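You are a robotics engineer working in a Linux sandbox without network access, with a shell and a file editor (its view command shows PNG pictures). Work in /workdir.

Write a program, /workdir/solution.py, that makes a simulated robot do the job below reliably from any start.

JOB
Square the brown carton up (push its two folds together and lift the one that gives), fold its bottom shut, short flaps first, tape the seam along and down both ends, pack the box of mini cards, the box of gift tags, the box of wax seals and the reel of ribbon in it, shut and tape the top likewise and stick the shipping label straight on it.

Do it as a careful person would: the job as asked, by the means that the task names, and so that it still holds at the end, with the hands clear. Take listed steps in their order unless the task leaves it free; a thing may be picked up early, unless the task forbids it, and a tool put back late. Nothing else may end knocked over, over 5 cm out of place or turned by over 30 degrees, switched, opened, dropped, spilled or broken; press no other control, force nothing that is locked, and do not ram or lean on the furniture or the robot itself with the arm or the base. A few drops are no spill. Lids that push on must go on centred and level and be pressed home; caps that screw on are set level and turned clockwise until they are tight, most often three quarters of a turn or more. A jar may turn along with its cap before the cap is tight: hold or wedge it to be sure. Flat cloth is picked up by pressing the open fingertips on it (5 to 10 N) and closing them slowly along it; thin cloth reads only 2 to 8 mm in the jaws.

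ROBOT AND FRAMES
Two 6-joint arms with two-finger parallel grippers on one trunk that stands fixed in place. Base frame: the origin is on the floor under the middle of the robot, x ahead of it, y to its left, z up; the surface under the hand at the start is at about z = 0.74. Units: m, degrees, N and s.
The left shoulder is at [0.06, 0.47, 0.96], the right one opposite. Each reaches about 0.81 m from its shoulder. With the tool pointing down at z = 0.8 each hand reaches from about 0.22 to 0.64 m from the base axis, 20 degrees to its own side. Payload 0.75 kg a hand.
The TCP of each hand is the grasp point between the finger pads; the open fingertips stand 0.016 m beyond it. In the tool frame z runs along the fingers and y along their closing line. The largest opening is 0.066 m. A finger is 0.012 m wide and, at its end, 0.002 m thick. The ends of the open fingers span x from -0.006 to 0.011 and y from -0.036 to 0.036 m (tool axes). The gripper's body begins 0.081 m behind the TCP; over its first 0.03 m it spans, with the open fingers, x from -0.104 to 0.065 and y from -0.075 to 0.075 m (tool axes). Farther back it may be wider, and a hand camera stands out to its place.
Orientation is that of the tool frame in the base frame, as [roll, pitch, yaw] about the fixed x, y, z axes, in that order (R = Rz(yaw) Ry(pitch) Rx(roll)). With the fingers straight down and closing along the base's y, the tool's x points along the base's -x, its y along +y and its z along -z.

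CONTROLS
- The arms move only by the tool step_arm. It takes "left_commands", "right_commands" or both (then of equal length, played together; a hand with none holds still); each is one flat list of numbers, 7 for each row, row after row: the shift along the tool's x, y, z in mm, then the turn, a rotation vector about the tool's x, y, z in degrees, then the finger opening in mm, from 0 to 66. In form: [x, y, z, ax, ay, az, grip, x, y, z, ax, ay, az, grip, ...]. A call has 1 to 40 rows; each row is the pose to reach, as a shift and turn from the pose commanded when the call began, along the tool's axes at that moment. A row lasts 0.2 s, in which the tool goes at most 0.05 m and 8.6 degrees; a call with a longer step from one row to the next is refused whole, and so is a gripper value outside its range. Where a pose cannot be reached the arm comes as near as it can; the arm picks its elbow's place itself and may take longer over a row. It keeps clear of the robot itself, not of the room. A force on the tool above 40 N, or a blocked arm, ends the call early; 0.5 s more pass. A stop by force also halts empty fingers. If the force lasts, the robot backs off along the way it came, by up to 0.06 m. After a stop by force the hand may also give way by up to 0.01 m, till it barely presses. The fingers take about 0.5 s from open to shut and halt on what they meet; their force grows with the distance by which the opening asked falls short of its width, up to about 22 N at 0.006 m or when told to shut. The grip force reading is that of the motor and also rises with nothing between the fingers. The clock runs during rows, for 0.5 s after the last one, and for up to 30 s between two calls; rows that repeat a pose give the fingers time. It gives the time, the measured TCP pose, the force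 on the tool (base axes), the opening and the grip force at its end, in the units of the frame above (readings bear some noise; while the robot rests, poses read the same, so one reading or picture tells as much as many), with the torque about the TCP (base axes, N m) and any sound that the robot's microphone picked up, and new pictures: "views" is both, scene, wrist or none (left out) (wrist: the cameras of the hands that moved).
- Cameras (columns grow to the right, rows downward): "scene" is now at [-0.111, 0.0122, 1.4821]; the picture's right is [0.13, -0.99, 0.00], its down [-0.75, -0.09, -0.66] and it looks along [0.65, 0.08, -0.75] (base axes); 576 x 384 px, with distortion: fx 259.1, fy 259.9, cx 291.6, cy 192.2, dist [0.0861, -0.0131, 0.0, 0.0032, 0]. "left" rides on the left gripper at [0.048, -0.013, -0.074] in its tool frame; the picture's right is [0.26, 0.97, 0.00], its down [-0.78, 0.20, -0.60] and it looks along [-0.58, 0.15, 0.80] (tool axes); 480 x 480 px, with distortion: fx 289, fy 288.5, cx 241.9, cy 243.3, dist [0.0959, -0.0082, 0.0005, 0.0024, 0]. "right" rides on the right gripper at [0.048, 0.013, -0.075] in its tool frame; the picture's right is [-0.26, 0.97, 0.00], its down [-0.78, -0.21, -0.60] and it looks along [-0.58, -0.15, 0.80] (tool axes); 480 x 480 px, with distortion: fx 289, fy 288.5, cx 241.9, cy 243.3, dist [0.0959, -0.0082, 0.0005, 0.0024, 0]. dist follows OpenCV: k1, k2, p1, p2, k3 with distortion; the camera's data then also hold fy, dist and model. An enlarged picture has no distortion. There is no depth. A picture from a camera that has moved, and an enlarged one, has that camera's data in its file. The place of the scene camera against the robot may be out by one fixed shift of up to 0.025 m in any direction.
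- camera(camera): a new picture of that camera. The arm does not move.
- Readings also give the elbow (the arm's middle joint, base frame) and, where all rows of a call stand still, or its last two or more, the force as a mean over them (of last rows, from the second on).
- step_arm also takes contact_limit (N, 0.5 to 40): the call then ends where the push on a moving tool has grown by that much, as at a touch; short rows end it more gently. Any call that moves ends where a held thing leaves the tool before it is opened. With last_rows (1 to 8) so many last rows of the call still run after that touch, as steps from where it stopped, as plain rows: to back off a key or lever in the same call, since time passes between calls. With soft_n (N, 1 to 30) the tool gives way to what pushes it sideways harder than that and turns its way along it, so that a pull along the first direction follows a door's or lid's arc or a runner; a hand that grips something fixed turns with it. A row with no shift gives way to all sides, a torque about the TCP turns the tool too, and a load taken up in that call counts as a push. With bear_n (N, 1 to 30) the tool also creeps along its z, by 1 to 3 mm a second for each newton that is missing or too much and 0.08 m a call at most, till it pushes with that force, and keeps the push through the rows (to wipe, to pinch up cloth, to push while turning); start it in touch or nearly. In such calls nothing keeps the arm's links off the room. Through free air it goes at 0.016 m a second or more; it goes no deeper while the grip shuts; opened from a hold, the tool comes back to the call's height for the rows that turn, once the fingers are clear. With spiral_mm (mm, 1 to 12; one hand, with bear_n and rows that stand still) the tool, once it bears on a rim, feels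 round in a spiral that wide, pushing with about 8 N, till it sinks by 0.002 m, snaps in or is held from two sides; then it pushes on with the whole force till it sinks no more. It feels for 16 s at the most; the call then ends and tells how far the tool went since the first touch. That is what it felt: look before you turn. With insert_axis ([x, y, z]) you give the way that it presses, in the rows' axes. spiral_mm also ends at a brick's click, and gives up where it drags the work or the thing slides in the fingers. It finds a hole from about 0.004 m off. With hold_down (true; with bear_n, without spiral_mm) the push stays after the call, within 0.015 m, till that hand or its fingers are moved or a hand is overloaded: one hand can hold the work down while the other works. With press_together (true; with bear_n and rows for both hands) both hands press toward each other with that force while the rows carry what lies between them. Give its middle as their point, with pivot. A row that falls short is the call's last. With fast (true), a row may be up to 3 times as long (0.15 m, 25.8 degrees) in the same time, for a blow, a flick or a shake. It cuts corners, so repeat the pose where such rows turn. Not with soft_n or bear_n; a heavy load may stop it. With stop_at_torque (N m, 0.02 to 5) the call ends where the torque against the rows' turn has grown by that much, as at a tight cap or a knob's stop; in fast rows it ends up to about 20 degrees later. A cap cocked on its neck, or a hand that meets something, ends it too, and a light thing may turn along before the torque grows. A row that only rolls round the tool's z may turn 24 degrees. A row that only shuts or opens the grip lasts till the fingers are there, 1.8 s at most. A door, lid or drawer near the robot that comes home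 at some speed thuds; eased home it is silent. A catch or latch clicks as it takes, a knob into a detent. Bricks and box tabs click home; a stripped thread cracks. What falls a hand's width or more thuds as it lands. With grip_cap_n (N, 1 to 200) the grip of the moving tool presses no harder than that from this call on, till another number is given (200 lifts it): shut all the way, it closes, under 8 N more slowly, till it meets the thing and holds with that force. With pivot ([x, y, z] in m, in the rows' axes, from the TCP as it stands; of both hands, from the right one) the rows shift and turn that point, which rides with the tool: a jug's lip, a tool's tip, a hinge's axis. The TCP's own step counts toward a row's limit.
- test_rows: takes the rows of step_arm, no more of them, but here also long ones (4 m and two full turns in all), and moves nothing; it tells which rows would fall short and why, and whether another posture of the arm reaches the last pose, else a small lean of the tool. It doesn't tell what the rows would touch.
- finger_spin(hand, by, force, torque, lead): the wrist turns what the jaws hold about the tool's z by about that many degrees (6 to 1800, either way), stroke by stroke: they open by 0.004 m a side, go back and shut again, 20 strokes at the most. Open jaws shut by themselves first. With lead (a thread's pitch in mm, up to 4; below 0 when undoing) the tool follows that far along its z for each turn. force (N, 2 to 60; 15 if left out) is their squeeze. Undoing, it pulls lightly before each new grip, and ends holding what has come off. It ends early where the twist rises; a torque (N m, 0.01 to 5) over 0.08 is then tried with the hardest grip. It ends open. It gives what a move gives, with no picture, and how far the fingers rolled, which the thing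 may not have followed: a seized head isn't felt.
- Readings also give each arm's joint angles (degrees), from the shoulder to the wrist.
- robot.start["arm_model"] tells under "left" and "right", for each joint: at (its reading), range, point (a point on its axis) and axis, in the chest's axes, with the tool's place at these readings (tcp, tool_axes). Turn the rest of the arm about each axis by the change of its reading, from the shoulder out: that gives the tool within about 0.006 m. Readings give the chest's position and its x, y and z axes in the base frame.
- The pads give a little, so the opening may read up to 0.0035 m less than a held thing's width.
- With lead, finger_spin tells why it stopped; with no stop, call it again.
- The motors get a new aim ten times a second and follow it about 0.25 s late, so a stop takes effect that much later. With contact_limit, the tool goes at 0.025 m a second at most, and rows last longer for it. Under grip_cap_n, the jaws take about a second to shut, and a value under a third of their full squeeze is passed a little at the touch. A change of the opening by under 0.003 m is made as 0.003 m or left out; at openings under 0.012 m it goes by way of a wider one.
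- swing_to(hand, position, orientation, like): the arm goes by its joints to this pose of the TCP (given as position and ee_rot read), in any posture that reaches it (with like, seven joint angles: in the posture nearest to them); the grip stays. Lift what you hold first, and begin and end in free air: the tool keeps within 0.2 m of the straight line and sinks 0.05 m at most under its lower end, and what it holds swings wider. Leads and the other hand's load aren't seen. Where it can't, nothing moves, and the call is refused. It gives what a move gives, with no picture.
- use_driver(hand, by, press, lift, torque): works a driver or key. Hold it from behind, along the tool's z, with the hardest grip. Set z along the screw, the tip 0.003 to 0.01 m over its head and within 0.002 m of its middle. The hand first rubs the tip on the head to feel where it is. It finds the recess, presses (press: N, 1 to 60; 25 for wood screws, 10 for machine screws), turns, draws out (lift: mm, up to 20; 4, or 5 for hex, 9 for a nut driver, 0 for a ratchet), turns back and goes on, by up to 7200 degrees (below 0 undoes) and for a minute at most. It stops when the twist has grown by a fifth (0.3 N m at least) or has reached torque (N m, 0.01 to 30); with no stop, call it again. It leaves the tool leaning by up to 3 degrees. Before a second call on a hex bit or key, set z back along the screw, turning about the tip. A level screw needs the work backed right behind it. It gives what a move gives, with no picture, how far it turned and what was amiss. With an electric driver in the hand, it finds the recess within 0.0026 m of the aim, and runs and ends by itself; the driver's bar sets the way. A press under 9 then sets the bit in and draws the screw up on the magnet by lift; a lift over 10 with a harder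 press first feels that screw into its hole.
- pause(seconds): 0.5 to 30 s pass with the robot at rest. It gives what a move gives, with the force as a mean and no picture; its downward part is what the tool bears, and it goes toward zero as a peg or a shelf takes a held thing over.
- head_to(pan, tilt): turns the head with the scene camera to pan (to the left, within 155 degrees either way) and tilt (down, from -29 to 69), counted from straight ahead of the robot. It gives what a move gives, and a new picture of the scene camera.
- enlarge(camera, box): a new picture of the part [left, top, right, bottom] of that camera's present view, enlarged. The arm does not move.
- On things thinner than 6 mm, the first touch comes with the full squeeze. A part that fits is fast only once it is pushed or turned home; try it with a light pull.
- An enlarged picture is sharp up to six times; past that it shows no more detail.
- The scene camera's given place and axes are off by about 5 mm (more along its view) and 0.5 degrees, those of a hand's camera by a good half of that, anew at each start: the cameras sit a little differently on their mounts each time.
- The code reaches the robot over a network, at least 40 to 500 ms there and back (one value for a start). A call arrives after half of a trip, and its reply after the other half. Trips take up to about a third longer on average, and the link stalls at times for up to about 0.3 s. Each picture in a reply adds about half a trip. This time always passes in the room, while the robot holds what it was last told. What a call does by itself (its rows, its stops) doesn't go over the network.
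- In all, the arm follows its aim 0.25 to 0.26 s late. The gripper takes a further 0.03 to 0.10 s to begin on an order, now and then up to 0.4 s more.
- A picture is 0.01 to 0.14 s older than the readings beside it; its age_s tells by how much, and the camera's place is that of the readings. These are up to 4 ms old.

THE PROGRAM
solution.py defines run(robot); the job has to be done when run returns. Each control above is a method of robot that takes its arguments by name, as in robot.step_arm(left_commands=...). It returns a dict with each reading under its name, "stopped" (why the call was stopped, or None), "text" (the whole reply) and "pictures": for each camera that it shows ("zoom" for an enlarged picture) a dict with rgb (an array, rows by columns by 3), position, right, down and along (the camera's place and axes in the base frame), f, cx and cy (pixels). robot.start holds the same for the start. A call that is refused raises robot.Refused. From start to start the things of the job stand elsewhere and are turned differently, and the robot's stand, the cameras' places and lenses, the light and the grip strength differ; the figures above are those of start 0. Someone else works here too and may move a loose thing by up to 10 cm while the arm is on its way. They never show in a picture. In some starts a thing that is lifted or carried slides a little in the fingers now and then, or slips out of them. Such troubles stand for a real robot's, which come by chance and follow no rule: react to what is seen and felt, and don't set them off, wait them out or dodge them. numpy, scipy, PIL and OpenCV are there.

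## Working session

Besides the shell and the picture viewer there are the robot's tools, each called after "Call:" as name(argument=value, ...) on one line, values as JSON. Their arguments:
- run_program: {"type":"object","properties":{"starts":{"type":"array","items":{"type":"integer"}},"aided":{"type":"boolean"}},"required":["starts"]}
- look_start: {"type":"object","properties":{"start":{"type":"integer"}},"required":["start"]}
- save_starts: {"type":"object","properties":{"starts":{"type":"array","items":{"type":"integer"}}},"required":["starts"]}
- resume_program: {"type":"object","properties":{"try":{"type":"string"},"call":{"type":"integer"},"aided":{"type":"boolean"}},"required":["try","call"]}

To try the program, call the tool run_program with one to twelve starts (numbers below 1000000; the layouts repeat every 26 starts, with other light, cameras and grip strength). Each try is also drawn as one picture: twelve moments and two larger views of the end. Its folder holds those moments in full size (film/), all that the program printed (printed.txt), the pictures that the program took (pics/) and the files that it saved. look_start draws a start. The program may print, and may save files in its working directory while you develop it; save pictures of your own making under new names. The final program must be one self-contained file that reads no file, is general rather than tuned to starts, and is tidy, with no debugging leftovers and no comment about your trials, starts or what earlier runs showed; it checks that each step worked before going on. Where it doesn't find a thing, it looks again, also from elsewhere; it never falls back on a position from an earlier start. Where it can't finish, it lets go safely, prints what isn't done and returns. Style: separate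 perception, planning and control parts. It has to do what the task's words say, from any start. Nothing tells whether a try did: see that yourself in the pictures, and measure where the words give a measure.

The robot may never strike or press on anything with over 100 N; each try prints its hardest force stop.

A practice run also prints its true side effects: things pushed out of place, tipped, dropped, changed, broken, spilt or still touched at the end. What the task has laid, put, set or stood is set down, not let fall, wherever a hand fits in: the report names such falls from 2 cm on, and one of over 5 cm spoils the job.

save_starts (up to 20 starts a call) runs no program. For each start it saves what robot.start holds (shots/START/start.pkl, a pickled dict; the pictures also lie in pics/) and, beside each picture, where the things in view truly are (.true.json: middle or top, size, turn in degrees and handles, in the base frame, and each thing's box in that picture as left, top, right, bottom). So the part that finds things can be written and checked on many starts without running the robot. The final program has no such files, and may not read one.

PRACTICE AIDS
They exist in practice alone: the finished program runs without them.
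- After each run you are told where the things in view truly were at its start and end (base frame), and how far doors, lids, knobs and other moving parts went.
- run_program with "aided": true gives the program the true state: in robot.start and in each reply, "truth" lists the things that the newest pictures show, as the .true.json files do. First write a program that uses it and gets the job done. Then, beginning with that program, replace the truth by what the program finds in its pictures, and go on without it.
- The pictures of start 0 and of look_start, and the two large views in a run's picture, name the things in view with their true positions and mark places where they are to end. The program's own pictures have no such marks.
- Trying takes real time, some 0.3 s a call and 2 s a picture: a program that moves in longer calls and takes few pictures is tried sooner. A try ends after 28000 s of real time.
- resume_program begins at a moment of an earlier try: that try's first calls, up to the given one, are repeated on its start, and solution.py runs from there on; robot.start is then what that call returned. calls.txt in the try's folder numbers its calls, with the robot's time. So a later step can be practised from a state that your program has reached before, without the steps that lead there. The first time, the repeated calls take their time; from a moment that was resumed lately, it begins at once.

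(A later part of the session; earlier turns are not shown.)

```bash
cd /workdir; sed -n 520,712p dev/job.py; cat dev/world.py
```

```text
        rig.park('left')
        rig.withdraw()
        world.see_standing(SHUT, (45, 92, 45, 92), spread=3)
        if min(world.flaps) < 85:
            raise Trouble('the tape does not hold the flaps')

    def run(self):
        for _ in range(3):
            self.persist(self.seal, 4)
            if self.world.see_tape() > 0.03:
                return
        raise Flaw('the tape does not run down both ends')


class Turning(Placing):
    def turn_over(self):
        world = self.world
        world.see_which_way_up()
        if not world.upright:
            self.centre(TURNING_SITE, 0.014)
            self.carry(turning_over(world.rim))
            world.upright = True
            world.see_which_way_up()
        if not world.upright:
            raise Trouble('the carton has not turned over')

    def spread_flaps(self, long, angle):
        """Bends two of the top flaps outward, to make room for a hand."""
        rig, world = self.rig, self.world
        world.see_standing()
        self.centre(PACKING_SITE, 0.022)
        ways = {s: [spread_pose(world.rim, s, long, a) for a in np.linspace(0, angle, 8)] for s in SIDES}
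        starts = {s: spread_pose(world.rim, s, long, 0, 0.022 if long else 0.034) for s in SIDES}
        for s in SIDES:
            rig.swing(s, raised(s, ways[s][3], 0.98), starts[s], *ways[s])
        rig.go({s: [starts[s].shifted(0.06 * Z), starts[s].shifted(0.035 * Z)] for s in SIDES}, grip=0)
        rig.settle(*SIDES)
        rig.go({s: [starts[s]] + ways[s] for s in SIDES}, speed=0.05)
        rig.go({s: [ways[s][5], ways[s][3], raised(s, ways[s][3], 0.98)] for s in SIDES}, speed=0.1)
        rig.park()
        world.see_standing((-55 * long, -35) * 2, world.flaps)
        if max(world.flaps[1 - long::2]) > -15:
            raise Trouble('the top flaps do not spread')

    def run(self):
        self.persist(self.turn_over)
        self.persist(lambda: self.spread_flaps(False, 80))
        self.persist(lambda: self.spread_flaps(True, 118))


class Packing(Handling, Placing):
    def pack(self, name):
        """Takes a good into the carton. If there is no hold for that, the good is moved first, or else the carton makes way."""
        world, site, leeway = self.world, PACKING_SITE, 0.035
        for _ in range(7):
            self.rig.park()
            world.see_standing()
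            self.centre(site, leeway)
            world.see_goods()
            carton = open_carton_blocks(world.rim)
            choice = packing_grasp(name, world.goods[name], world.obstacles(name), world.rim)
            if choice and self.take(name, *choice):
                self.set_down(choice[0], packing_pose(world.rim, name, choice[0], choice[1][1]), 0.9)
                del world.goods[name]
                return self.rig.park()
            if not choice and not self.shift(name, carton, carton):
                if site is not PACKING_SITE:
                    raise Trouble('the %s is out of reach' % name)
                site, leeway = site_away_from(world.goods[name]), 0.012
        raise Trouble('the %s could not be taken' % name)

    def run(self):
        for name in GOODS:
            self.persist(lambda: self.pack(name), 4)
        self.world.see_standing()  #D
        goods_note(self.world)  #D


class Labelling(Placing):
    def __init__(self, world):
        super().__init__(world)
        self.depths, self.in_hand = itertools.cycle((-0.037, -0.031, -0.034)), False

    def dab(self, *places):
        rim = self.world.rim
        self.rig.go({'left': [dab_pose(rim, along, up) for along in places for up in (0.012, -0.009, -0.009, 0.012)]}, speed=0.06)

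    def pinch(self, label, pitch):
        """Shuts the fingers on the label's free end and lets that bend up; nearer to the end, if they meet the feeder's lip."""
        rig, depth = self.rig, next(self.depths)
        for back in (0, 0.005, 0.01):
            with contextlib.suppress(Stopped):
                rig.go({'right': label_pinch(label, depth - back, -0.003, pitch)}, speed=0.05, grip=12 + 0.55 * pitch)
                rig.settle('right')
                rig.jaws('right', 0)
                rig.show('label', ['right'])  #D
                rig.go({'right': label_pinch(label, depth - back, (back - depth - 0.016) * sin(pitch), pitch)}, speed=0.05, rest=1)
                rig.show('label', ['right'])  #D
                if rig.width('right') < 0.0015:
                    return
            with contextlib.suppress(Stopped):
                rig.jaws('right', 12 + 0.55 * pitch)
        raise Trouble('the label could not be taken')

    def fetch(self):
        """Draws the label off its feeder by its free end, and brings it over the carton."""
        self.centre(label_site(self.world.see_label()), 0.02)
        rig, rim, label, pitch = self.rig, self.world.rim, self.world.see_label(), LABEL_PITCH
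        with contextlib.suppress(Trouble):
            pitch = label_pitch(label, self.world.see_gun())
        steps = (-0.12, 0.12), (-0.08, 0.012), (-0.075, 0.01), (-0.13, 0.04), (-0.15, 0.13)
        high, before, *out = (label_pinch(label, *step, pitch) for step in steps)
        way = [out[-1].toward(label_pose(rim, 0.05, 0.12), t) for t in np.linspace(0, 1, 7)]
        print('pitch', pitch, slack('right', high, before, *way, label_pose(rim, 0.03, 0)))  #D
        rig.swing('right', high, label_pinch(label, -0.03, 0, pitch), *way, label_pose(rim, 0.03, 0))
        rig.go({'right': before}, grip=12 + 0.55 * pitch)
        rig.settle('right')
        self.pinch(label, pitch)
        self.in_hand = True
        rig.go({'right': out[:2]}, speed=0.04)
        rig.go({'right': way}, speed=0.12)

    def lay(self):
        """Lays the label on the carton, holds it there while the right hand lets go, and dabs it down."""
        rig, rim = self.rig, self.world.rim
        rig.go({'right': label_pose(rim, 0.019, 0.07)}, speed=0.12)
        rig.settle('right')
        label_note(self.world, 'hover')  #D
        rig.swing('left', dab_pose(rim, -0.07, 0.1), dab_pose(rim, 0.04, 0))
        rig.go({'left': dab_pose(rim, -0.06, 0.03)}, grip=36)
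        rig.settle('left')
        self.in_hand = False
        rig.go({'right': [label_pose(rim, *step) for step in ((0.019, 0.045), (0.027, 0.032), (0.032, 0.018))]}, speed=0.04)
        self.dab(-0.04)
        rig.go({'right': label_pose(rim, 0.035, 0.006)}, speed=0.05)
        rig.go({'left': [dab_pose(rim, -0.01, 0.018), dab_pose(rim, -0.01, -0.008)]}, speed=0.05)
        rig.jaws('right', 8)
        rig.go({'right': label_pose(rim, 0.075, 0.01)}, speed=0.03)
        rig.go({'right': label_pose(rim, 0.13, 0.08), 'left': dab_pose(rim, -0.01, 0.018)}, speed=0.1)
        rig.park('right')
        self.dab(*np.linspace(-0.04, 0.04, 5))
        rig.jaws('left', 4)
        self.dab(*np.linspace(0.04, -0.04, 5))
        rig.go({'left': dab_pose(rim, -0.06, 0.1)})
        rig.park()

    def stick(self):
        """Returns by how many degrees the label is askew."""
        world = self.world
        world.see_standing(SHUT, spread=3)
        if self.in_hand:
            self.rig.swing('right', label_pose(world.rim, 0.05, 0.14), label_pose(world.rim, 0.03, 0))
        else:
            self.fetch()
        self.lay()
        world.see_standing(SHUT, spread=3)
        score, label = find_stuck_label(world.eyes.close_up(world.rim.p, 0.14), world.rim)
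        print('stuck', score, mm(world.rim.inv() @ label.p), yaw_of(label) - yaw_of(world.rim))  #D
        label_note(world, 'end')  #D
        if score < 0.5:
            raise Trouble('the label is not on the carton')
        return abs(wrap(yaw_of(label) - yaw_of(world.rim), 180))

    def run(self):
        if self.persist(self.stick) > 8:
            raise Flaw('the label sticks askew')


def stages(world):
    folding, taping = Folding(world), Taping(world)
    return [('getting ready', Calibrating(world)), ('squaring the carton', Squaring(world)),
            ('folding the short bottom flaps', folding), ('shutting and taping the bottom', taping),
            ('turning the carton upright', Turning(world)), ('packing', Packing(world)),
            ('folding the short top flaps', folding), ('shutting and taping the top', taping), ('labelling', Labelling(world))]


def run(robot):
    rig = Rig(robot)
    todo = stages(World(rig))
    while todo:
        name, skill = todo[0]
        try:
            skill.run()
        except Flaw as flaw:
            print('Not well done: %s (%s).' % (name, flaw))
        except Exception as trouble:
            rig.withdraw()
            print('Stopped (%s). Not done: %s.' % (trouble, ', '.join(name for name, _ in todo)))
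            return
        del todo[0]
    print('The carton is packed, taped and labelled.')


class World:
    """What is known of the things on the table, and the looks that keep it up to date."""

    def __init__(self, rig):
        self.rig, self.eyes = rig, Eyes(rig)
        self.goods, self.tools, self.bare = dict.fromkeys(GOODS), [], None
        self.front, self.corner = None, 0.0
        self.rim, self.upright, self.flaps = None, False, np.zeros(4)

    def see_flat(self):
        """The flat carton's place, and the view that shows it."""
        self.rig.park()
        place = find_flat(self.eyes.scene())
        if place is None:
            raise Trouble('the flat carton is not to be seen')
        view = self.eyes.close_up(vec(*place[:2], TABLE), 0.2)
        return fit_flat(view, place)[0], view

    def fit_carton(self, build, starts, spread, favour=0.0):
        """The numbers of the carton that build makes, fitted from the best of the starts.

        Another start than the first has to be better by favour. With the hands out of the way, a carton that is not
        where it should be is looked for round about."""
        free = all(map(self.rig.is_parked, SIDES))
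        starts, fits = np.array(starts, float), []
        for again in range(1 + free):
            if again:
                starts[:, :3] = search_faces(self.eyes.scene(), lambda x: build(x).faces(), starts[0])[:3]
            view = self.eyes.close_up(build(starts[0]).pose.p + 0.015 * Z, 0.18)
            fits += [fit_faces([view], lambda x: build(x).faces(), start, spread) for start in starts]
            x, share = max(fits, key=lambda fit: fit[1] + favour * (fit is fits[0]))
            note(self, 'lying' if len(x) == 4 else 'standing', x, share, [round(float(f[1]), 2) for f in fits] * (1 < len(fits) < 5))  #D
            if share > 0.56:
                return x
        if share < (0.5 if free else 0.45 if len(x) == 4 else 0.3):
            raise Trouble('the carton is not as it should be')
        return x

    def see_lying(self, *corners):
        """Finds the front wall and the corner's angle of the lying carton, whose corner is near one of those given."""
        starts = [(*self.front.p[:2], yaw_of(self.front), corner) for corner in corners or (self.corner, *range(3, 110, 12))]
        x = self.fit_carton(lambda x: lying_carton(*x), starts, (0.015, 0.015, 5, 12))
        self.front, self.corner = level(x[0], x[1], TABLE, x[2]), x[3]

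    def expect_standing(self, place, upright):
        self.upright, self.flaps = upright, np.zeros(4)
        self.rim = rim_of(place, upright)

    def see_standing(self, *guesses, spread=10, favour=0.0):
        """Finds the rim, the corner and the upper flaps of the standing carton, whose flaps are near one of the guesses."""
        starts = [(*self.rim.p[:2], yaw_of(self.rim), 90, *flaps) for flaps in guesses or [self.flaps]]
        x = self.fit_carton(lambda x: standing_carton(self.upright, *x), starts, (0.015, 0.015, 6, 5) + (spread,) * 4, favour)
        self.rim, self.corner, self.flaps = rim_of(x, self.upright), x[3], x[4:]

    def see_which_way_up(self):
        """Finds the carton, with its bottom shut and its top open, standing as it is thought to or else the other way up."""
        place, first = (*self.rim.p[:2], yaw_of(self.rim)), self.upright
        for upright in (first, not first):
            with contextlib.suppress(Trouble):
                self.expect_standing(place, upright)
                return self.see_standing(np.zeros(4) if upright else SHUT, spread=4)
        self.expect_standing(place, first)
        raise Trouble('the carton does not stand')

    def see_from_hand(self, side, pose):
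        self.rig.swing(side, pose)
        self.rig.jaws(side, 66)
        view = self.eyes.hand(side)
        self.rig.park(side)
        return view

    def seek(self, name, find, radius, least, *spots):
        """Finds a tool with the scene camera, or else with the right hand's camera over these spots of the table."""
        _, pose = find(self.eyes.scene())
        score, pose = find(self.eyes.close_up(pose.p, radius), pose.p)
        for spot in spots:
            if score < least and not self.rig.holds('right'):
                score, pose = find(self.see_from_hand('right', over_view('right', spot)), spot)
        print(name, round(float(score), 2), f3(pose.p[:2]), round(yaw_of(pose), 1))  #D
        if score < least:
            raise Trouble('the %s is not to be seen' % name)
        return pose

    def see_gun(self):
        return self.seek('tape gun', find_gun, 0.2, 0.4, vec(0.52, -0.3, TABLE), vec(0.45, -0.42, TABLE))

    def see_label(self):
        return self.seek('label', find_label, 0.12, 0.45, vec(0.66, -0.26, TABLE))

    def see_grip(self):
        """The hand's pose on the gun that it holds, and its angle to the handle."""
        hand = self.rig.pose('right')
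        score, grip = fit_held_gun(self.eyes.close_up(hand.p - 0.09 * Z, 0.17), hand)
        print(f'#{self.rig.n} grip', round(score, 2), grip)  #D
        return grip_on_gun(*grip), grip[0]

    def see_tape(self):
        """How far the shorter end of the tape runs down its wall."""
        near = near_leg(self.eyes.close_up(self.rim.p - 0.02 * Z, 0.15), self.rim, self.corner)
        far = far_leg(self.see_from_hand('right', far_wall_view(self.rim)), self.rim, self.corner)
        print(f'#{self.rig.n} leg', mm(near), mm(far))  #D
        return min(near, far)

    def see_goods(self):
        """Finds the goods that are not packed yet, and the bare table between them."""
        self.bare = bare_table(self.eyes.scene())
        found = dict.fromkeys(self.goods, (0, None))
        for y in (0.17, -0.2):
            missing = [name for name in found if found[name][0] < 0.7]
            view = self.eyes.close_up(vec(0.45, y, TABLE), 0.28) if missing else None
            found.update({name: max(found[name], find_good(view, name), key=lambda f: f[0]) for name in missing})
        spots = [np.clip(top.p, (0.5, -0.2, TABLE), (0.6, 0.25, TABLE))
                 for name, top in self.goods.items() if top and found[name][0] < 0.55]
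        for spot in spots + [vec(0.54, 0.08, TABLE), vec(0.54, -0.06, TABLE), vec(0.35, 0.2, TABLE)]:
            side, missing = 'left' if spot[1] > 0 else 'right', [name for name in found if found[name][0] < 0.55]
            view = self.see_from_hand(side, over_view(side, spot)) if missing else None
            found.update({name: max(found[name], find_good(view, name, near=spot), key=lambda f: f[0]) for name in missing})
        print(f'#{self.rig.n} goods', [(round(float(score), 2), f3(top.p[:2]), round(yaw_of(top))) for score, top in found.values()])  #D
        for name, (score, top) in found.items():
            if score < 0.45:
                raise Trouble('the %s is not to be seen' % name)
            self.goods[name] = top

    def obstacles(self, name):
        return [DECK] + self.tools + [good_block(other, top) for other, top in self.goods.items() if other != name]
```

```bash
cd /workdir; cat dev/plan.py
```

```text
HAND_CAMERA = {s: Pose(vec(0.048, 0.013 * SIGN[s], -0.074), tool_axes(vec(-0.58, -0.15 * SIGN[s], 0.8), x=vec(-0.26 * SIGN[s], 0.97, 0)))
               for s in SIDES}


def parked(side):
    return Pose(vec(0.25, -0.42 * SIGN[side], 1.1), pointing(90, 15 * SIGN[side]))


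def toward(side, point):
    """The azimuth from an arm's shoulder to a point."""
    return bearing(point - SHOULDER[side])


def camera_on(side, point, R, distance):
    """The hand's pose, turned as R, from which its camera looks at a point."""
    return Pose(point - R @ (HAND_CAMERA[side] @ (distance * Z)), R)


def calibration_poses(side, middle, count=8):
    """Poses that look at the flat carton with the wrist's joints as different as can be."""
    options = []
    distance = np.clip(norm(middle - SHOULDER[side]) - 0.38, 0.33, 0.44)
    for pitch, turn, roll in itertools.product((30, 50, 70, 90, 108), range(-60, 61, 20), range(-150, 151, 30)):
        pose = camera_on(side, middle, pointing(pitch, toward(side, middle) + turn, roll), distance)
        q = solve(side, pose)
        if (pose.R @ HAND_CAMERA[side].R)[2, 2] < -0.64 and pose.p[2] > 0.92 and pose.p[0] > 0.25 and abs(q[3]) < 100 \
                and q[4] > 15 and slack(side, pose) > 20:
            options.append((q[3:] * (1, 2, 0.6), pose))
    chosen = options[:1]
    while len(chosen) < min(count, len(options)):
        chosen.append(max(options, key=lambda o: min(norm(o[0] - c[0]) for c in chosen)))
    return [pose for _, pose in sorted(chosen, key=lambda c: c[0][2])]


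SITE, TAPING_SITE, PACKING_SITE = vec(0.355, -0.04, -51.0), vec(0.365, -0.042, -48.5), vec(0.352, 0.0, -50.0)
TURNING_SITE = vec(0.37, -0.005, -88.0)
WIDEST, FACE = 134, 0.126


def stop_pose(front, back, lift, pitch):
    """The left fingertips, by their lower edge, at the near fold of the lying carton; front is the frame of its front wall."""
    R = pointing(pitch, yaw_of(front))
    return tip_at(front @ vec(-LONG / 2 - 0.012 - back, 0, lift) - TIP_HALF * R[:, 0], R)


def fold_pose(front, rise, push, lift=0.0):
    """The right fingertips, by their upper edge, on the far fold of the flat carton, which is raised about its near fold."""
    R = pointing(66, yaw_of(front) + 180)
    edge = -LONG / 2 * X + rot(Y, -rise) @ vec(LONG + SHORT + 0.002 - push, 0, 0.008 + lift)
    return tip_at(front @ edge + TIP_HALF * R[:, 0], R)


def lift_pose(front, angle, radius=FACE):
    """The right fingertips, by their upper edge, on the wall that rises, or pressing its fold toward its foot."""
    R = pointing(66, yaw_of(front) + 180)
    return tip_at(front @ vec(LONG / 2 + radius * cos(angle), 0, CARD + radius * sin(angle)) + TIP_HALF * R[:, 0], R)


def radius_of(front, hand):
    """How far the upper edge of the right fingertips is from the foot of the wall that rises."""
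    return norm((front.inv() @ (hand @ (TIP - TIP_HALF * X)) - vec(LONG / 2, 0, CARD))[::2])


def flap_pinch(carton, skew, back, bend):
    """The left hand on the back bottom flap, which it bends outward."""
    hinge = carton @ Pose(vec(-0.015, -SHORT / 2 - CARD / 2, -DEEP / 2), rot(X, -bend))
    R = tool_axes(vec(sin(skew), 0, cos(skew)), x=Z)
    return hinge @ Pose(-0.057 * Z - back * R[:, 2], R)


def pinch_ways(poses):
    """The left hand's ways to the flap, with the carton through these poses, and down and away from it."""
    def ways(skew):
        return ([flap_pinch(poses[0], skew, 0.06, 22).shifted(0.13 * Z), flap_pinch(poses[0], skew, 0.05, 20)],
                [flap_pinch(pose, skew, 0, 14 - 1.4 * i) for i, pose in enumerate(poses)],
                [flap_pinch(poses[-1], skew, back, 0).shifted(-0.041 * Z) for back in (0, 0.04, 0.11)])
    return max(map(ways, (32, 22, 14)), key=lambda option: min(comfort('left', *option[0], *option[1]), 12))


def standing_up(start, site):
    """The carton's poses from lying to hanging upside down a little above the site."""
    end = Pose(vec(*site[:2], TABLE + DEEP / 2 + FLAP), rot(Z, site[2]) @ rot(X, 180))
    poses = []
    for t in np.linspace(0, 1, 11):
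        pose = Pose(start.p + t * (end.p - start.p), rot(Z, t * wrap(site[2] - yaw_of(start))) @ start.R @ rot(X, -90 * t))
        pose.p[2] = TABLE + 0.073 * cos(90 * t) + 0.1205 * sin(90 * t) + 0.04 * min(1, 4 * t)
        poses.append(pose)
    return poses


def short_flap_pose(rim, side, angle, radius=0.052, gap=0.004):
    """A fingertip on the outside of a short flap; rim is the frame of the carton's upper rim, with x along the seam."""
    inward = -SIGN[side] * X
    point = -inward * LONG / 2 + (radius * cos(angle) + gap * sin(angle) - 0.009) * Z + (radius * sin(angle) - gap * cos(angle)) * inward
    return rim @ tip_at(point, pointing(32, 90 + 90 * SIGN[side]))


def pliers_pose(rim, side, up):
    """The open jaws over a short wall and its flap."""
    along = SIGN[side] * (LONG / 2 - 0.008)
    options = [rim @ tip_at(vec(along, -0.012 * way, up - CARD), tool_axes(vec(0, -way * sin(3), -cos(3)), x=way * Y))
               for way in (1, -1)]
    return min(options, key=lambda pose: abs(solve(side, pose)[5]))


LONG_FOLD = {'left': ((0.014, 0.052), (0.034, 0.046), (0.044, 0.036), (0.048, 0.02), (0.048, 0.0)),
             'right': ((0.012, 0.052), (0.03, 0.046), (0.039, 0.034), (0.04, 0.016), (0.038, -0.002))}


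def long_flap_pose(rim, side, inward, up):
    """A fingertip on the outside of a long flap, so far inward of and above its hinge."""
    return rim @ tip_at(vec(0, -SIGN[side] * (SHORT / 2 - inward), up), pointing(35, {'left': -65, 'right': 90}[side]))


def long_flap_way(rim, side, angle):
    """A fingertip's way from above to the outside of a long flap that leans by angle, and round with it until it lies flat."""
    arc = [(0.09, 0.02, angle), (0.056, 0.016, angle)] + [(0.054, 0.005, a) for a in np.linspace(angle, 0, 4)]
    steps = [(radius * sin(a) - gap * cos(a), radius * cos(a) + gap * sin(a)) for radius, gap, a in arc]
    return [long_flap_pose(rim, side, *step) for step in [(steps[0][0] - 0.015, 0.14), *steps, *LONG_FOLD[side]]]


def gun_pose(rim, along, up, lean=3.0, across=0.0, turn=0.0, cant=0.0, bend=0.0):
    """The tape gun with its roller's axle at this place over the seam, and its handle leaning ahead.

    With bend it is turned further about its handle, which presses the roller ahead."""
    x = -(cos(lean) * Z + sin(lean) * X)
    R = rot(Z, turn) @ rot(X, cant) @ np.column_stack([x, np.cross(Y, x), Y])
    return rim @ Pose(vec(along, across, up + CARD) - R @ ROLLER, R) @ Pose(np.zeros(3)).turned(Z, -bend, HANDLE)


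ON_SEAM = (3, -0.007, 0, -0.5)


def far_wall_view(rim):
    return camera_on('right', rim @ vec(LONG / 2 + CARD, 0, -0.04), pointing(58, yaw_of(rim) + 150), 0.2)


def hold_pose(rim, along, across, up, turn=-62):
    """The left fingertips on the shut long flaps."""
    return rim @ tip_at(vec(along, across, up + CARD + 0.005), pointing(33, turn))


PINCH = 0.01 * Z


def gun_lifted(gun, rise, pitch, held=vec(-0.076, HANDLE[1], -0.005)):
    """The hand on a point of the lying gun's handle, when that is raised about the gun's nose by so many degrees."""
    raised = Pose(np.zeros(3)).turned(Y, rise, vec(ROLLER[0], HANDLE[1], -0.025))
    return gun @ Pose(raised @ held, pointing(pitch, 0)) @ Pose(-PINCH)


def gun_shown(pitch):
    """The hand that shows the hanging gun to the scene camera."""
    return Pose(vec(0.42, -0.32, 1.14), pointing(pitch, 55))


def wall_pose(axle, side, distance, pitch, aslant, roll):
    """The shut fingertips so far out on an axle through the carton. They only grip if they meet a wall head on or sideways."""
    R = pointing(pitch, yaw_of(axle) + 90 + 90 * SIGN[side] - aslant, roll)
    return tip_at(axle @ (SIGN[side] * (distance + CARD + TIP_HALF * abs(R[:, 0] @ axle.R[:, 0])) * X), R)


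def wall_ways(steps, span, flaps=(0,)):
    """Each hand's ways past the flaps to a wall, with the carton through its steps of an axle and angles, and up again.

    None, if they are out of reach."""
    wide, ways = 0.04 - 0.06 * sin(min(*flaps, 0)), {}
    approach = (wide, 0.12), (wide - 0.01, 0.04), (0.016, 0)
    for s in SIDES:
        come, leave = ([wall_pose(axle, s, span / 2 + gap, *angles).shifted(up * Z) for gap, up in approach]
                       for axle, *angles in (steps[s][0], steps[s][-1]))
        ways[s] = come, [wall_pose(axle, s, span / 2 - 0.012, *angles) for axle, *angles in steps[s]], leave[::-1]
    return ways if all(slack(s, *come[1:], *way) > 0 for s, (come, way, _) in ways.items()) else None


def moving_over(rim, flaps, site):
    """The hands' ways that take the standing carton to a site: by its short walls if they reach, or else by its long ones."""
    def ways(turn, span, flaps, aslant, roll):
        start, end = (pose.turned(Z, turn).shifted(-0.028 * Z) for pose in (rim, level(*site[:2], rim.p[2], site[2])))
        axles = start, start.shifted(0.014 * Z), end.shifted(0.014 * Z), end.shifted(0.002 * Z)
        return wall_ways(dict.fromkeys(SIDES, [(axle, 33, aslant, roll) for axle in axles]), span, flaps)
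    return ways(0, LONG, flaps[1::2], 36, 14) or ways(-90, SHORT, flaps[::2], -36, -14)


def turning_over(rim):
    """The hands' ways that roll the carton from upside down to upright."""
    steps = [(0.093, -90), *((0.155, roll) for roll in range(-90, 91, 15)), (0.105, 90), (0.084, 90)]
    axles = [(level(*rim.p[:2], TABLE + height, yaw_of(rim)), roll) for height, roll in steps]
    return wall_ways({s: [(axle, 10, 0, roll * SIGN[s]) for axle, roll in axles] for s in SIDES}, LONG)


def over_view(side, point):
    """The hand whose camera looks at a point of the table from the arm's own side."""
    return camera_on(side, point, pointing(82, 70 * SIGN[side]), 0.38)


def spread_pose(rim, side, long, angle, gap=0.005, radius=0.05):
    """A fingertip on the inside of a short or long flap that leans outward by angle."""
    out = SIGN[side] * (-Y if long else X)
    point = out * (SHORT if long else LONG) / 2 + rot(np.cross(Z, out), angle) @ (radius * Z - gap * out)
    pitch, turn = {'left': ((68, 0), (62, -20)), 'right': ((68, 180), (62, 90))}[side][long]
    return rim @ tip_at(point, pointing(pitch, turn))


def block(pose, length, width, height):
    """An obstacle that stands on the table under a pose."""
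    return level(*pose.p[:2], TABLE, yaw_of(pose)), vec(length / 2, width / 2, height)


DECK = block(Pose(np.zeros(3)), 0.4, 2, 0.095)


def good_block(name, top):
    return block(top, *GOODS[name][0] * ((0.9, 0.9, 1) if name == REEL else 1))


def tool_blocks(gun, label):
    """The tape gun and the label's feeder."""
    return [block(gun @ Pose(HANDLE), 0.134, 0.024, 0.046), block(gun @ Pose(0.067 * X), 0.174, 0.125, 0.058),
            block(label @ Pose(0.021 * X), 0.142, 0.12, 0.076)]


def open_carton_blocks(rim):
    return [block(rim, LONG + 0.09, SHORT, 0.165), block(rim, LONG, SHORT + 0.13, 0.15)]


def outline(pose, half):
    """Points round the foot of a block."""
    t, one = np.linspace(-1, 1, 13), np.ones(13)
    return pose @ (np.column_stack([np.r_[t, t, one, -one], np.r_[one, -one, t, t], np.zeros(52)]) * half)


def gaps(points, blocks):
    """The distance from each point to the nearest block."""
    return np.min([norm(np.maximum(np.abs(pose.inv() @ points) - half, 0)) for pose, half in blocks], 0)


def clearance(pose, blocks):
    """How far an open hand is from the blocks, taking its fingers, rail and cameras as balls."""
    balls = np.array([(0.0025 - 0.007 * t, s * (0.034 + 0.012 * t), 0.013 - 0.09 * t, 0.003 + 0.015 * t)
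                      for t in np.linspace(0, 1, 8) for s in (1, -1)] + [(0.004, y, -0.095, 0.022) for y in np.linspace(-0.058, 0.058, 5)]
                     + [(-0.087, 0, -0.115, 0.026), (0.052, 0, -0.08, 0.018)])
    return (gaps(pose @ balls[:, :3], blocks) - balls[:, 3]).min()


def comfort(side, *poses):
    """Slack, in which a straight wrist counts as a limit too."""
    return min(slack(side, *poses), min(solve(side, pose)[4] for pose in poses) - 3)


def backed(pose, distance):
    return pose @ Pose(-distance * Z)


def raised(side, pose, height=0.97):
    """The pose high above this one, drawn toward the shoulder as far as reach asks."""
    pose = pose.shifted((height - pose.p[2]) * Z)
    reach = reach_of(side, pose)
    return pose.shifted(min(np.sqrt(0.58 ** 2 - reach[2] ** 2) - norm(reach[:2]), 0) * heading(bearing(reach)))


def grasp(turn, lean, cant=0):
    """The hand on a good, in the frame of the middle of the good's top."""
    return level(0, 0, -0.018, turn) @ tip_at(0.01 * sin(lean) * X, pointing(90 - lean, 0) @ rot(X, cant))


def grasps(name, top, blocks, leans):
    """The hands and holds that can take a good, the easiest first."""
    options = []
    for side, turn, lean, cant in itertools.product(SIDES, range(0, 360, 30 if name == REEL else 180), leans, (0, -9, 9)):
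        pose = top @ grasp(turn, lean, cant)
        spare = STRETCH - max(norm(reach_of(side, backed(pose, back))) for back in (0, 0.07))
        room = min(clearance(backed(pose, back), blocks) for back in (0, 0.04)) if spare > 0.012 else 0
        if room > 0.005:
            cost = abs(lean - 2) / 10 + abs(cant) / 4 + 3 * ramp(spare, 0.04, 0.012) + 3 * ramp(room, 0.02, 0.005)
            options.append((cost + abs(solve(side, pose)[5]) / 200, side, (turn, lean, cant)))
    return ((side, hold) for _, side, hold in sorted(options) if at_ease(side, top @ grasp(*hold)))


def at_ease(side, pose):
    return comfort(side, backed(pose, 0.07), pose) > 12


# A good's place along and across the seam, the height of what it lies on, the hand's lean along the seam and its most tilt
PACKING = dict(zip(GOODS, (
    (-0.021, 0, 0.006, 0, 2), (0.0425, 0, 0.005, 10, 2), (-0.002, 0.032, 0.039, 5, 20), (-0.002, -0.033, 0.039, 5, 20))))


def packing_leans(name):
    return range(-10, PACKING[name][4] + 14, 6)


def packing_pose(rim, name, side, lean):
    """The hand that sets a good, which it holds with this lean, down in the carton."""
    along, across, floor, slant, tilt = PACKING[name]
    size, options = GOODS[name][0], []
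    for way in [np.sign(across)] if across else (1, -1):
        hand = Pose(np.zeros(3), rot(Y, -slant) @ pointing(90 - np.clip(lean - 5, 2, tilt), 90 * way))
        good = hand @ grasp(0, lean).inv()
        corners = good @ (np.array(list(itertools.product((-0.5, 0.5), (-0.5, 0.5), (-1, 0)))) * size)
        middle = corners.mean(0)
        options.append(rim @ hand.shifted(vec(along - middle[0], across - middle[1], floor - DEEP - CARD - corners[:, 2].min())))
    return max(options, key=lambda pose: slack(side, pose))


def packing_grasp(name, top, blocks, rim=level(*PACKING_SITE[:2], 0, PACKING_SITE[2])):
    """The easiest hand and hold for packing a good, clear of the open carton; or None."""
    return next(grasps(name, top, blocks + open_carton_blocks(rim), packing_leans(name)), None)


def site_away_from(top):
    """A site at which the open carton leaves more room round a good, and can still be packed."""
    step = 0.045 * heading(bearing(vec(*PACKING_SITE[:2], 0) - top.p))
    return PACKING_SITE + np.maximum(step, (-0.017, -0.04, 0))


def pressing(side, points):
    """The shut fingertips along these points, as steep as reach allows; or None."""
    for pitch in range(77, 34, -3):
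        R = pointing(pitch, toward(side, points[0]))
        way = [tip_at(point - TIP_HALF * R[:, 0], R) for point in points]
        if max(norm(reach_of(side, pose)) for pose in way) < 0.575:
            return way
    return None


class Errand:
    """Plans how a good gets out of a room and to a place from which it can be packed."""

    def __init__(self, name, top, blocks, room, bare):
        self.name, self.top, self.blocks, self.room, self.bare = name, top, blocks, room, bare
        self.holds = list(grasps(name, top, blocks, range(2, 45, 6)))

    def foot(self, top):
        return outline(*good_block(self.name, top))

    def outside(self, top):
        return gaps(self.foot(top), self.room).min() > 0.018

    def packable(self, top):
        return self.outside(top) and packing_grasp(self.name, top, [b for b in self.blocks if b[1][2] > 0.02]) is not None

    def graspable(self, top):
        return not self.holds and next(grasps(self.name, top, self.blocks, range(2, 27, 6)), None) is not None

    def carry(self, wanted):
        """A hand, its hold and its pose for setting the good down on a wanted place; or None."""
        if not self.holds:
            return None
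        spots = []
        for x, y, turn in itertools.product(np.arange(0.25, 0.61, 0.015), np.arange(-0.3, 0.5, 0.015), range(-90, 90, 30)):
            spot = level(x, y, self.top.p[2], turn)
            if self.bare(self.foot(spot)).min() > 0.008 and self.outside(spot):
                near = gaps(self.foot(spot), self.blocks).min()
                spots += [(0.5 * ramp(near, 0.035, 0.012) + norm(spot.p[:2] - (0.28, 0.42)), spot)] * int(near > 0.012)
        for _, spot in sorted(spots, key=lambda spot: spot[0])[:400]:
            ends = [(side, hold, spot.turned(Z, turn) @ grasp(*hold)) for side, hold in self.holds[:24] for turn in (0, 180)]
            end = next(((side, hold, pose) for side, hold, pose in ends
                        if norm(reach_of(side, pose)) < 0.58 and abs(solve(side, pose)[5]) < 110
                        and clearance(pose, self.blocks) > 0.005 and at_ease(side, pose)), None)
            if end and wanted(spot):
                return end
        return None

    def drag(self, wanted):
        """A hand and its way for dragging the good by its top to a wanted place; or None."""
        for length, azimuth, side in itertools.product((0.04, 0.07, 0.1, 0.14, 0.19), range(0, 360, 15), SIDES):
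            tops = [self.top.shifted(d * heading(azimuth)) for d in np.linspace(0, length, 6)]
            way = pressing(side, [top.p for top in tops]) if cos(azimuth - toward(side, self.top.p)) < 0.3 else None
            if way and min(gaps(self.foot(top), self.blocks).min() for top in tops[1:]) > 0.005 and tops[-1].p[0] < 0.63 \
                    and self.bare(tops[-1].p[None]) + (length < 0.1) > 0.02 and min(clearance(pose, self.blocks) for pose in way) > -0.01 \
                    and wanted(tops[-1]) and wanted(tops[-2]):
                return side, way
        return None

    def plan(self):
        """The kind of the next move and its particulars, or None."""
        ways = [('carry', self.packable), ('drag', self.packable), ('drag', self.graspable)]
        if not self.outside(self.top):
            ways += [('carry', self.outside), ('drag', self.outside)]
        return next(((kind, move) for kind, wanted in ways for move in [getattr(self, kind)(wanted)] if move), None)


def front_of(place):
    """The frame of the flat carton's front wall."""
    return level(place[0], place[1], TABLE, place[2]) @ Pose(-SHORT / 2 * X)


def flat_block(place):
    return block(front_of(place) @ Pose(SHORT / 2 * X), LONG + SHORT + 0.005, DEEP + 2 * FLAP + 0.005, 0.012)


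def working_room(way):
    """What has to be clear of goods to slide the flat carton along a way, square it at its end, and turn it over on the site."""
    front = front_of(way[-1])
    return [*map(flat_block, way),
            block(front @ Pose(-0.125 * X), 0.06, 0.25, 0.1),
            block(front @ Pose(-0.14 * X), 0.08, 0.11, 0.1),
            block(front @ Pose(vec(-0.18, -0.01, 0)), 0.16, 0.06, 0.1),
            block(level(*TURNING_SITE[:2], 0, 0), 0.22, 0.24, 0.1),
            block(level(0.36, 0.215, 0, 0), 0.06, 0.05, 0.1)]


def plan_squaring(place, goods, tools):
    """The way of the flat carton to a place that suits squaring, and the goods that have to go first."""
    best, span, options = vec(0.415, -0.06, -88), vec(0.04, 0.08, 20), []
    feet = {name: outline(*good_block(name, top)) for name, top in goods.items()}
    for end in [place] + [best + span * step for step in itertools.product((-1, 0, 1), np.linspace(-1, 1, 7), np.linspace(-1, 1, 5))]:
        front, stay = front_of(end), end is place
        margin, ease, off = *((0.003, 8) if stay else (0.012, 12)), (end - best) / span
        hands = {'left': [stop_pose(front, 0, 0, 73)], 'right': [fold_pose(front, 0, -0.015), lift_pose(front, 140)]}
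        if np.abs(off).max() > 1.25 or clearance(hands['right'][0], tools) < margin or min(slack(s, *hands[s]) for s in SIDES) < ease:
            continue
        move = vec(*(end - place)[:2], wrap(end[2] - place[2]))
        for bulge in [vec(0, 0, 0)] if stay else itertools.product((0, 0.04), (0, 0.04, 0.08), [0]):
            way = [end] if stay else [place + t * move + sin(180 * t) * vec(*bulge) for t in np.linspace(0, 1, 9)]
            edges = np.concatenate([outline(*flat_block(step)) for step in way[2:] or way])
            tight = ramp(min(gaps(edges, tools).min(), edges[:, 0].min() - 0.19), margin, -0.01)
            room = working_room(way)
            moved = [name for name, foot in feet.items() if gaps(foot, room).min() < margin]
            effort = 0.0 if stay else 0.4 + 2 * norm(move[:2]) + abs(move[2]) / 200 + 3 * norm(bulge)
            clearing = sum(0.6 + 3 * ramp(goods[name].p[1], 0.1, 0) for name in moved)
            options.append((effort + 20 * tight + clearing + 0.15 * off @ off, way, moved))
    if not options:
        raise Trouble('there is no room to square the carton')
    return min(options, key=lambda option: option[0])[1:]


def plan_slide(way):
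    """The ways of both hands, pressing on the flat carton, for as much of its way as one stroke can do."""
    way = [place for place in way if abs(place[2] - way[0][2]) < 55]
    middle = (way[0][2] + way[-1][2]) / 2
    return {s: pressing(s, [vec(*place[:2], TABLE + 0.0115) - SIGN[s] * 0.1 * heading(90 + place[2] - middle) for place in way])
            for s in SIDES}


LABEL_PITCH = 38


def label_pinch(label, along, up, pitch):
    """The right hand, with one finger over the other, at the label on its feeder; it flattens as it rises."""
    return label @ tip_at(vec(along, 0, up), pointing(np.interp(up, (0, 0.05), (pitch, 22)), 0, 90))


def label_pitch(label, gun):
    """The flattest pitch at the label at which the lower end of the hand's rail passes over the tape gun."""
    ends = np.array([(0.004, y, -0.095) for y in (-0.058, 0.058)])
    return next((pitch for pitch in (22, 28, 33) if min(gaps(label_pinch(label, along, 0, pitch) @ ends, tool_blocks(gun, label)[:2]).min()
                                                        for along in (-0.03, -0.08)) > 0.04), LABEL_PITCH)


def label_site(label):
    """The nearest site to that of taping at which the carton leaves room for the hand at the label."""
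    sites = [TAPING_SITE + vec(-0.1 * shift, shift, 0) for shift in np.linspace(0, 0.125, 6)]
    hands = [label_pinch(label, *step, 22) for step in ((-0.08, 0), (-0.13, 0.04))]
    return next((site for site in sites if min(clearance(hand, [block(rim_of(site, True), LONG, SHORT, DEEP + 2 * CARD)])
                                               for hand in hands) > 0.033), sites[-1])


LABEL_PLACE = -0.034


def label_pose(rim, along, up):
    """The right hand that lays the label on the nearer long flap."""
    return rim @ tip_at(vec(along, LABEL_PLACE, up + CARD), pointing(25, 180, 90))


def dab_pose(rim, along, up):
    """The left fingertips on the label."""
    return rim @ tip_at(vec(along, LABEL_PLACE, up + CARD + 0.003), pointing(60, -10))
```

```bash
cd /workdir; cat dev/motion.py dev/eyes.py; cat dev/base.py | sed -n 1,90p
```

```text
class Arm:
    """Turns the pose that is wanted of one arm into the pose to command, allowing for its sag and friction."""

    def __init__(self, side, pose, sent, joints):
        self.side, self.goal, self.sent, self.joints = side, pose, sent, joints
        self.trim, self.drag = Pose(np.zeros(3)), np.zeros(2)

    def aim(self, goal, zero):
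        q = solve(self.side, Pose(goal.p + self.trim.p, self.trim.R @ goal.R), self.joints)
        self.drag = np.clip(self.drag + (q - self.joints)[1:3] / 0.2, -1, 1)
        self.joints = q
        elbow, wrist, tool = chain(self.side, q)
        moment = 8.1 * elbow + 11.9 * wrist + 0.81 * tool.R[:, 2] - 20 * SHOULDER[self.side]
        load = moment @ heading(SIGN[self.side] * q[0])
        lead = vec(0.55 + 0.07 * abs(load), 0.45) * self.drag - vec(0.085 * load, 0.05)
        return chain(self.side, q - zero + vec(0, *lead, 0, 0, 0))[2]


class Rig:
    """The robot, commanded and read in true poses of the base frame."""

    def __init__(self, robot):
        self.robot, self.last, self.calibration = robot, robot.start, Calibration()
        self.arm, self.heard = {}, ''
        self.grip = {s: 1000 * self.width(s) for s in SIDES}
        for s in SIDES:
            self.restart(s)

    def restart(self, side):
        self.arm[side] = Arm(side, self.pose(side), self.reading(side), self.joints(side) + self.calibration.zero[side])

    def reading(self, side):
        return Pose(self.last[side + '_position'], Rotation.from_euler('xyz', self.last[side + '_ee_rot'], degrees=True).as_matrix())

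    def pose(self, side):
        return self.calibration.correction(side, self.joints(side)) @ self.reading(side)

    def tip(self, side):
        return self.pose(side) @ TIP

    def goal(self, side):
        return self.arm[side].goal

    def joints(self, side):
        return np.delete(np.array(self.last[side + '_joint angles'], float), 2)

    def force(self, side):
        return np.array(self.last[side + '_force'], float)

    def width(self, side):
        return self.last[side + '_grip_width']

    def holds(self, side):
        return self.grip[side] == 0 and self.width(side) > 0.001

    def call(self, name, **args):
        try:
            reply = getattr(self.robot, name)(**args)
        except self.robot.Refused as refusal:
            raise Refusal('the robot refused a move (%s)' % refusal)
        if 'left_position' in reply:
            self.last = reply
        self.heard += ' '.join(line for line in reply['text'].split('\n') if 'heard' in line)
        return reply

    def swing(self, side, pose, *then):
        """A move by the joints, through free air, into a posture that also suits the poses to follow; if need be, by way of a high stop."""
        joints = np.clip(posture(side, (pose,) + then)[1], LIMITS[:, 0] + 8, LIMITS[:, 1] - 8)
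        try:
            self.swing_joints(side, joints)
        except Refusal:
            between = (self.arm[side].joints + joints) / 2
            self.swing_joints(side, solve(side, raised(side, chain(side, between)[2], 1.15), between))
            self.swing_joints(side, joints)

    def swing_joints(self, side, joints):
        arm = Arm(side, chain(side, joints)[2], None, joints)
        arm.drag = np.sign(arm.joints - self.arm[side].joints)[1:3]
        arm.sent = arm.aim(arm.goal, self.calibration.zero[side])
        reply = self.call('swing_to', hand=side, position=arm.sent.p.tolist(), like=np.insert(arm.joints, 2, 0.0).tolist(),
                          orientation=Rotation.from_matrix(arm.sent.R).as_euler('xyz', degrees=True).tolist())
        self.arm[side] = arm
        self.check(reply, [side])

    def check(self, reply, sides):
        if reply['stopped'] or 'out of reach' in reply['text']:
            for s in sides:
                trim = self.arm[s].trim
                self.restart(s)
                self.arm[s].trim = trim
            why = reply['stopped'] or 'out of reach'
            raise (Slipped if 'left the tool' in why else Stopped)('an arm was stopped: ' + why.split(';')[0])

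    def play(self, tracks, **options):
        """Sends rows: tracks maps a side to a list of (pose, opening), one for each row."""
        rows, sent = [], {s: self.arm[s].sent for s in tracks}
        for s in tracks:
            self.arm[s].joints[3] = self.joints(s)[3]
        for step in zip(*tracks.values()):
            aims = {s: self.arm[s].aim(pose, self.calibration.zero[s]) for s, (pose, _) in zip(tracks, step)}
            parts = 1 + int(max(max(norm(aims[s].p - sent[s].p) / 0.047, norm(rotvec(aims[s].R @ sent[s].R.T)) / 8.2) for s in aims))
            rows += [{s: (sent[s].toward(aims[s], k / parts), *row) for s, row in zip(tracks, step)} for k in range(1, parts + 1)]
            sent = aims
        for i in range(0, len(rows), 40):
            args = {}
            for s in tracks:
                back, numbers = self.arm[s].sent.inv(), []
                for pose, _, grip in (row[s] for row in rows[i:i + 40]):
                    numbers += [*(1000 * (back @ pose).p), *rotvec((back @ pose).R), np.clip(grip, 0, 66)]
                args[s + '_commands'] = [round(float(v), 3) for v in numbers]
            reply = self.call('step_arm', **args, **options)
            for s, row in rows[i:i + 40][-1].items():
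                self.arm[s].sent, self.arm[s].goal, self.grip[s] = row
            self.check(reply, tracks)

    def go(self, ways, speed=0.18, spin=38.0, grip=None, rest=0, **options):
        """Moves hands through way points, which are reached together: ways maps a side to a pose or a list of poses."""
        ways = {s: w if isinstance(w, list) else [w] for s, w in ways.items()}
        legs = max(len(w) for w in ways.values())
        ways = {s: [self.goal(s)] + w + [w[-1]] * (legs - len(w)) for s, w in ways.items()}
        stops = []
        for i in range(legs):
            rows = np.ceil(max(max(norm(w[i + 1].p - w[i].p) / speed, norm(rotvec(w[i].R.T @ w[i + 1].R)) / spin, 1e-3) / 0.2
                               for w in ways.values()))
            stops += [(i, k / rows) for k in np.arange(1, rows + 1)]
        stops += stops[-1:] * rest
        self.play({s: [(w[i].toward(w[i + 1], t), self.grip[s] if grip is None else grip) for i, t in stops]
                   for s, w in ways.items()}, **options)

    def settle(self, *sides, within=0.002):
        """In free air: takes what the hands still lack of their goals into the trim, and makes it up."""
        for _ in range(3):
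            off = [s for s in sides if norm(self.tip(s) - self.goal(s) @ TIP) > within]
            for s in off:
                arm, now = self.arm[s], self.pose(s)
                arm.trim = Pose(arm.trim.p + 0.85 * (arm.goal.p - now.p), arm.goal.R @ now.R.T @ arm.trim.R)
            if off:
                self.go({s: self.goal(s) for s in off})

    def jaws(self, side, opening, **options):
        goal = self.goal(side)
        for _ in range(3):
            with contextlib.suppress(Slipped):
                return self.go({side: goal}, grip=opening, rest=1, **options)

    def is_parked(self, side):
        return norm(self.goal(side).p - parked(side).p) < 0.01

    def park(self, *sides):
        for s in sides or SIDES:
            if not self.is_parked(s):
                self.swing(s, parked(s))

    def withdraw(self):
        """Sets down what the hands hold, and takes them up and out of the way."""
        for s in SIDES:
            if self.holds(s):
                with contextlib.suppress(Trouble):
                    self.go({s: self.goal(s).shifted((TABLE + 0.01 - self.tip(s)[2]) * Z)}, speed=0.025, contact_limit=14)
                with contextlib.suppress(Trouble):
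                    self.jaws(s, 1000 * self.width(s) + 12)
        for s in SIDES[::-1]:
            clear = backed(self.goal(s), 0.03)
            with contextlib.suppress(Trouble):
                if clear.p[2] < 1.0:
                    self.go({s: [clear, raised(s, clear, 1.04)]}, speed=0.1)
            with contextlib.suppress(Trouble):
                self.park(s)


class Eyes:
    """Takes pictures and puts the calibration on them."""

    def __init__(self, rig):
        self.rig, self.white, self.frame = rig, None, None

    def placed(self, name, view):
        view.pose = self.rig.calibration.camera(name, view.pose, self.rig.joints(name) if name in SIDES else None)
        return view

    def scene(self):
        view = View(self.rig.call('head_to', pan=0, tilt=48)['pictures']['scene'])
        self.white, self.frame = view.white, view
        return self.placed('scene', view)

    def close_up(self, point, radius):
        """An enlarged view from the scene camera of what lies within radius of a point."""
        (u, v), half = self.frame.project(point), max(radius * self.frame.scale(point), 32)
        height, width = self.frame.light.shape
        box = [int(max(u - 1.5 * half, 0)), int(max(v - half, 0)), int(min(u + 1.5 * half, width)), int(min(v + half, height))]
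        return self.placed('scene', View(self.rig.call('enlarge', camera='scene', box=box)['pictures']['zoom'], self.white))

    def hand(self, side):
        return self.placed(side, View(self.rig.call('camera', camera=side)['pictures'][side]))


import contextlib
import itertools

import numpy as np
import cv2
from scipy.ndimage import map_coordinates
from scipy.optimize import least_squares, minimize
from scipy.spatial.transform import Rotation

X, Y, Z = np.eye(3)
TABLE = 0.74


class Trouble(Exception):
    """A step has not worked."""


class Refusal(Trouble):
    """The robot has turned a call down."""


class Stopped(Trouble):
    """An arm has not got to the end of its move."""


class Slipped(Stopped):
    """What a hand held has left it."""


class Flaw(Trouble):
    """A step has not worked well, but the job can go on."""


def vec(*a):
    return np.array(a, float)


def unit(v):
    v = np.asarray(v, float)
    return v / np.linalg.norm(v)


def rot(axis, degrees):
    return from_rotvec(unit(axis) * degrees)


def rotvec(R):
    return np.degrees(Rotation.from_matrix(R).as_rotvec())


def from_rotvec(v):
    return cv2.Rodrigues(np.radians(np.asarray(v, float)))[0]


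def cos(degrees):
    return np.cos(np.radians(degrees))


def sin(degrees):
    return np.sin(np.radians(degrees))


def norm(v):
    return np.linalg.norm(v, axis=-1)


def ramp(x, low, high):
    return np.clip((x - low) / (high - low), 0, 1)


def wrap(a, period=360.0):
    return (a + period / 2) % period - period / 2


def heading(degrees):
    return vec(cos(degrees), sin(degrees), 0)


def bearing(v):
    return np.degrees(np.arctan2(v[1], v[0]))


def tool_axes(z, x=None, y=None):
    """Tool orientation with the fingers along z and x (or y) as near as can be to the given way."""
    z = unit(z)
    if x is not None:
        y = unit(np.cross(z, x))
    else:
        y = unit(y - z * (np.asarray(y) @ z))
    return np.column_stack([np.cross(y, z), y, z])
```

```bash
cd /workdir; ls -d runs/105* runs/104*; for s in 133 129 130 136 132; do echo == $s; cat runs/105_start$s/printed.txt | cut -c1-200 | head -30; done; cat exp/wq.py
```

```text
runs/104_start116
runs/104_start117
runs/104_start118
runs/104_start119
runs/104_start120
runs/104_start121
runs/104_start122
runs/104_start123
runs/104_start124
runs/104_start125
runs/104_start126
runs/104_start127
runs/105_start128
runs/105_start129
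runs/105_start130
runs/105_start131
runs/105_start132
runs/105_start133
runs/105_start134
runs/105_start135
runs/105_start136
runs/105_start137
runs/105_start138
runs/105_start139
== 133
Trying again, as the carton is not as it should be.
Trying again, as the carton is not as it should be.
Trying again, as the carton is not as it should be.
Stopped (the carton is not as it should be). Not done: shutting and taping the top, labelling.
== 129
Trying again, as an arm was stopped: stopped in row 3 (left hand): the force on the tool passed its limit at 47 N (the readings are from after the stop).
Trying again, as the carton is not as it should be.
Trying again, as the carton is not as it should be.
Trying again, as an arm was stopped: out of reach.
The carton is packed, taped and labelled.
== 130
Trying again, as the fold does not rise.
Trying again, as an arm was stopped: out of reach.
Trying again, as the walls do not rise.
Trying again, as the walls do not rise.
Trying again, as the walls do not rise.
Trying again, as a short flap does not stay down.
Trying again, as a short flap does not stay down.
The carton is packed, taped and labelled.
== 136
Trying again, as the box of wax seals is not to be seen.
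Trying again, as the box of wax seals is not to be seen.
Trying again, as the box of wax seals is not to be seen.
Trying again, as the box of wax seals is not to be seen.
Trying again, as the box of wax seals is not to be seen.
Trying again, as the box of wax seals is not to be seen.
Trying again, as the box of wax seals is not to be seen.
Trying again, as the box of wax seals is not to be seen.
Trying again, as the box of wax seals is not to be seen.
Stopped (the box of wax seals is not to be seen). Not done: squaring the carton, folding the short bottom flaps, shutting and taping the bottom, turning the carton upright, packing, folding the short 
== 132
Trying again, as the flap is not between the fingers.
The tape gun has not been put back well, as an arm was stopped: stopped in row 5 (right hand): the held thing left the tool.
The carton is packed, taped and labelled.
def tape_note(S,tag,s=0.0,radius=0.19):
    J=S.world; g=J.rig; G0=g.pose('right')@S.grip.inv()
    print(f'#{g.n} {tag} kin roller {mm(J.rim.inv()@(G0@ROLLER)-CARD*Z)} w {g.width("right")} F {(J.rim.R.T@g.force("right")).round(0).tolist()}')
def carry_note(J,tag): pass
def label_note(J,tag=''):
    g=J.rig; t=g.fresh.get('shipping label')
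    if tag=='end':
        try:
            C,w=true_carton(g); top=level(*C.p[:2],J.rim.p[2]+CARD,yaw_of(C))
            print(f'#{g.n}',tag,'label in top',mm(top.inv()@np.array(t['centre'])),'yaw',round(wrap(t['yaw']+90-yaw_of(C),180),1),'tilt',t['tilt'],t['foot_top_z'])
        except Exception as e: print(f'#{g.n}',tag,'label: no truth')
def whole(g,J):
    names='calibrate square short tape turn pack short2 tape2 label'.split(); steps=[(n,s.run) for n,(_,s) in zip(names,stages(J))]
    for name,step in steps:
        print(f'=== {name} from call {g.n} t={g.last["t"]}')
        try: step()
        except Flaw as f: print('FLAW',f)
        g.dump(False)
run=experiment(whole)
```

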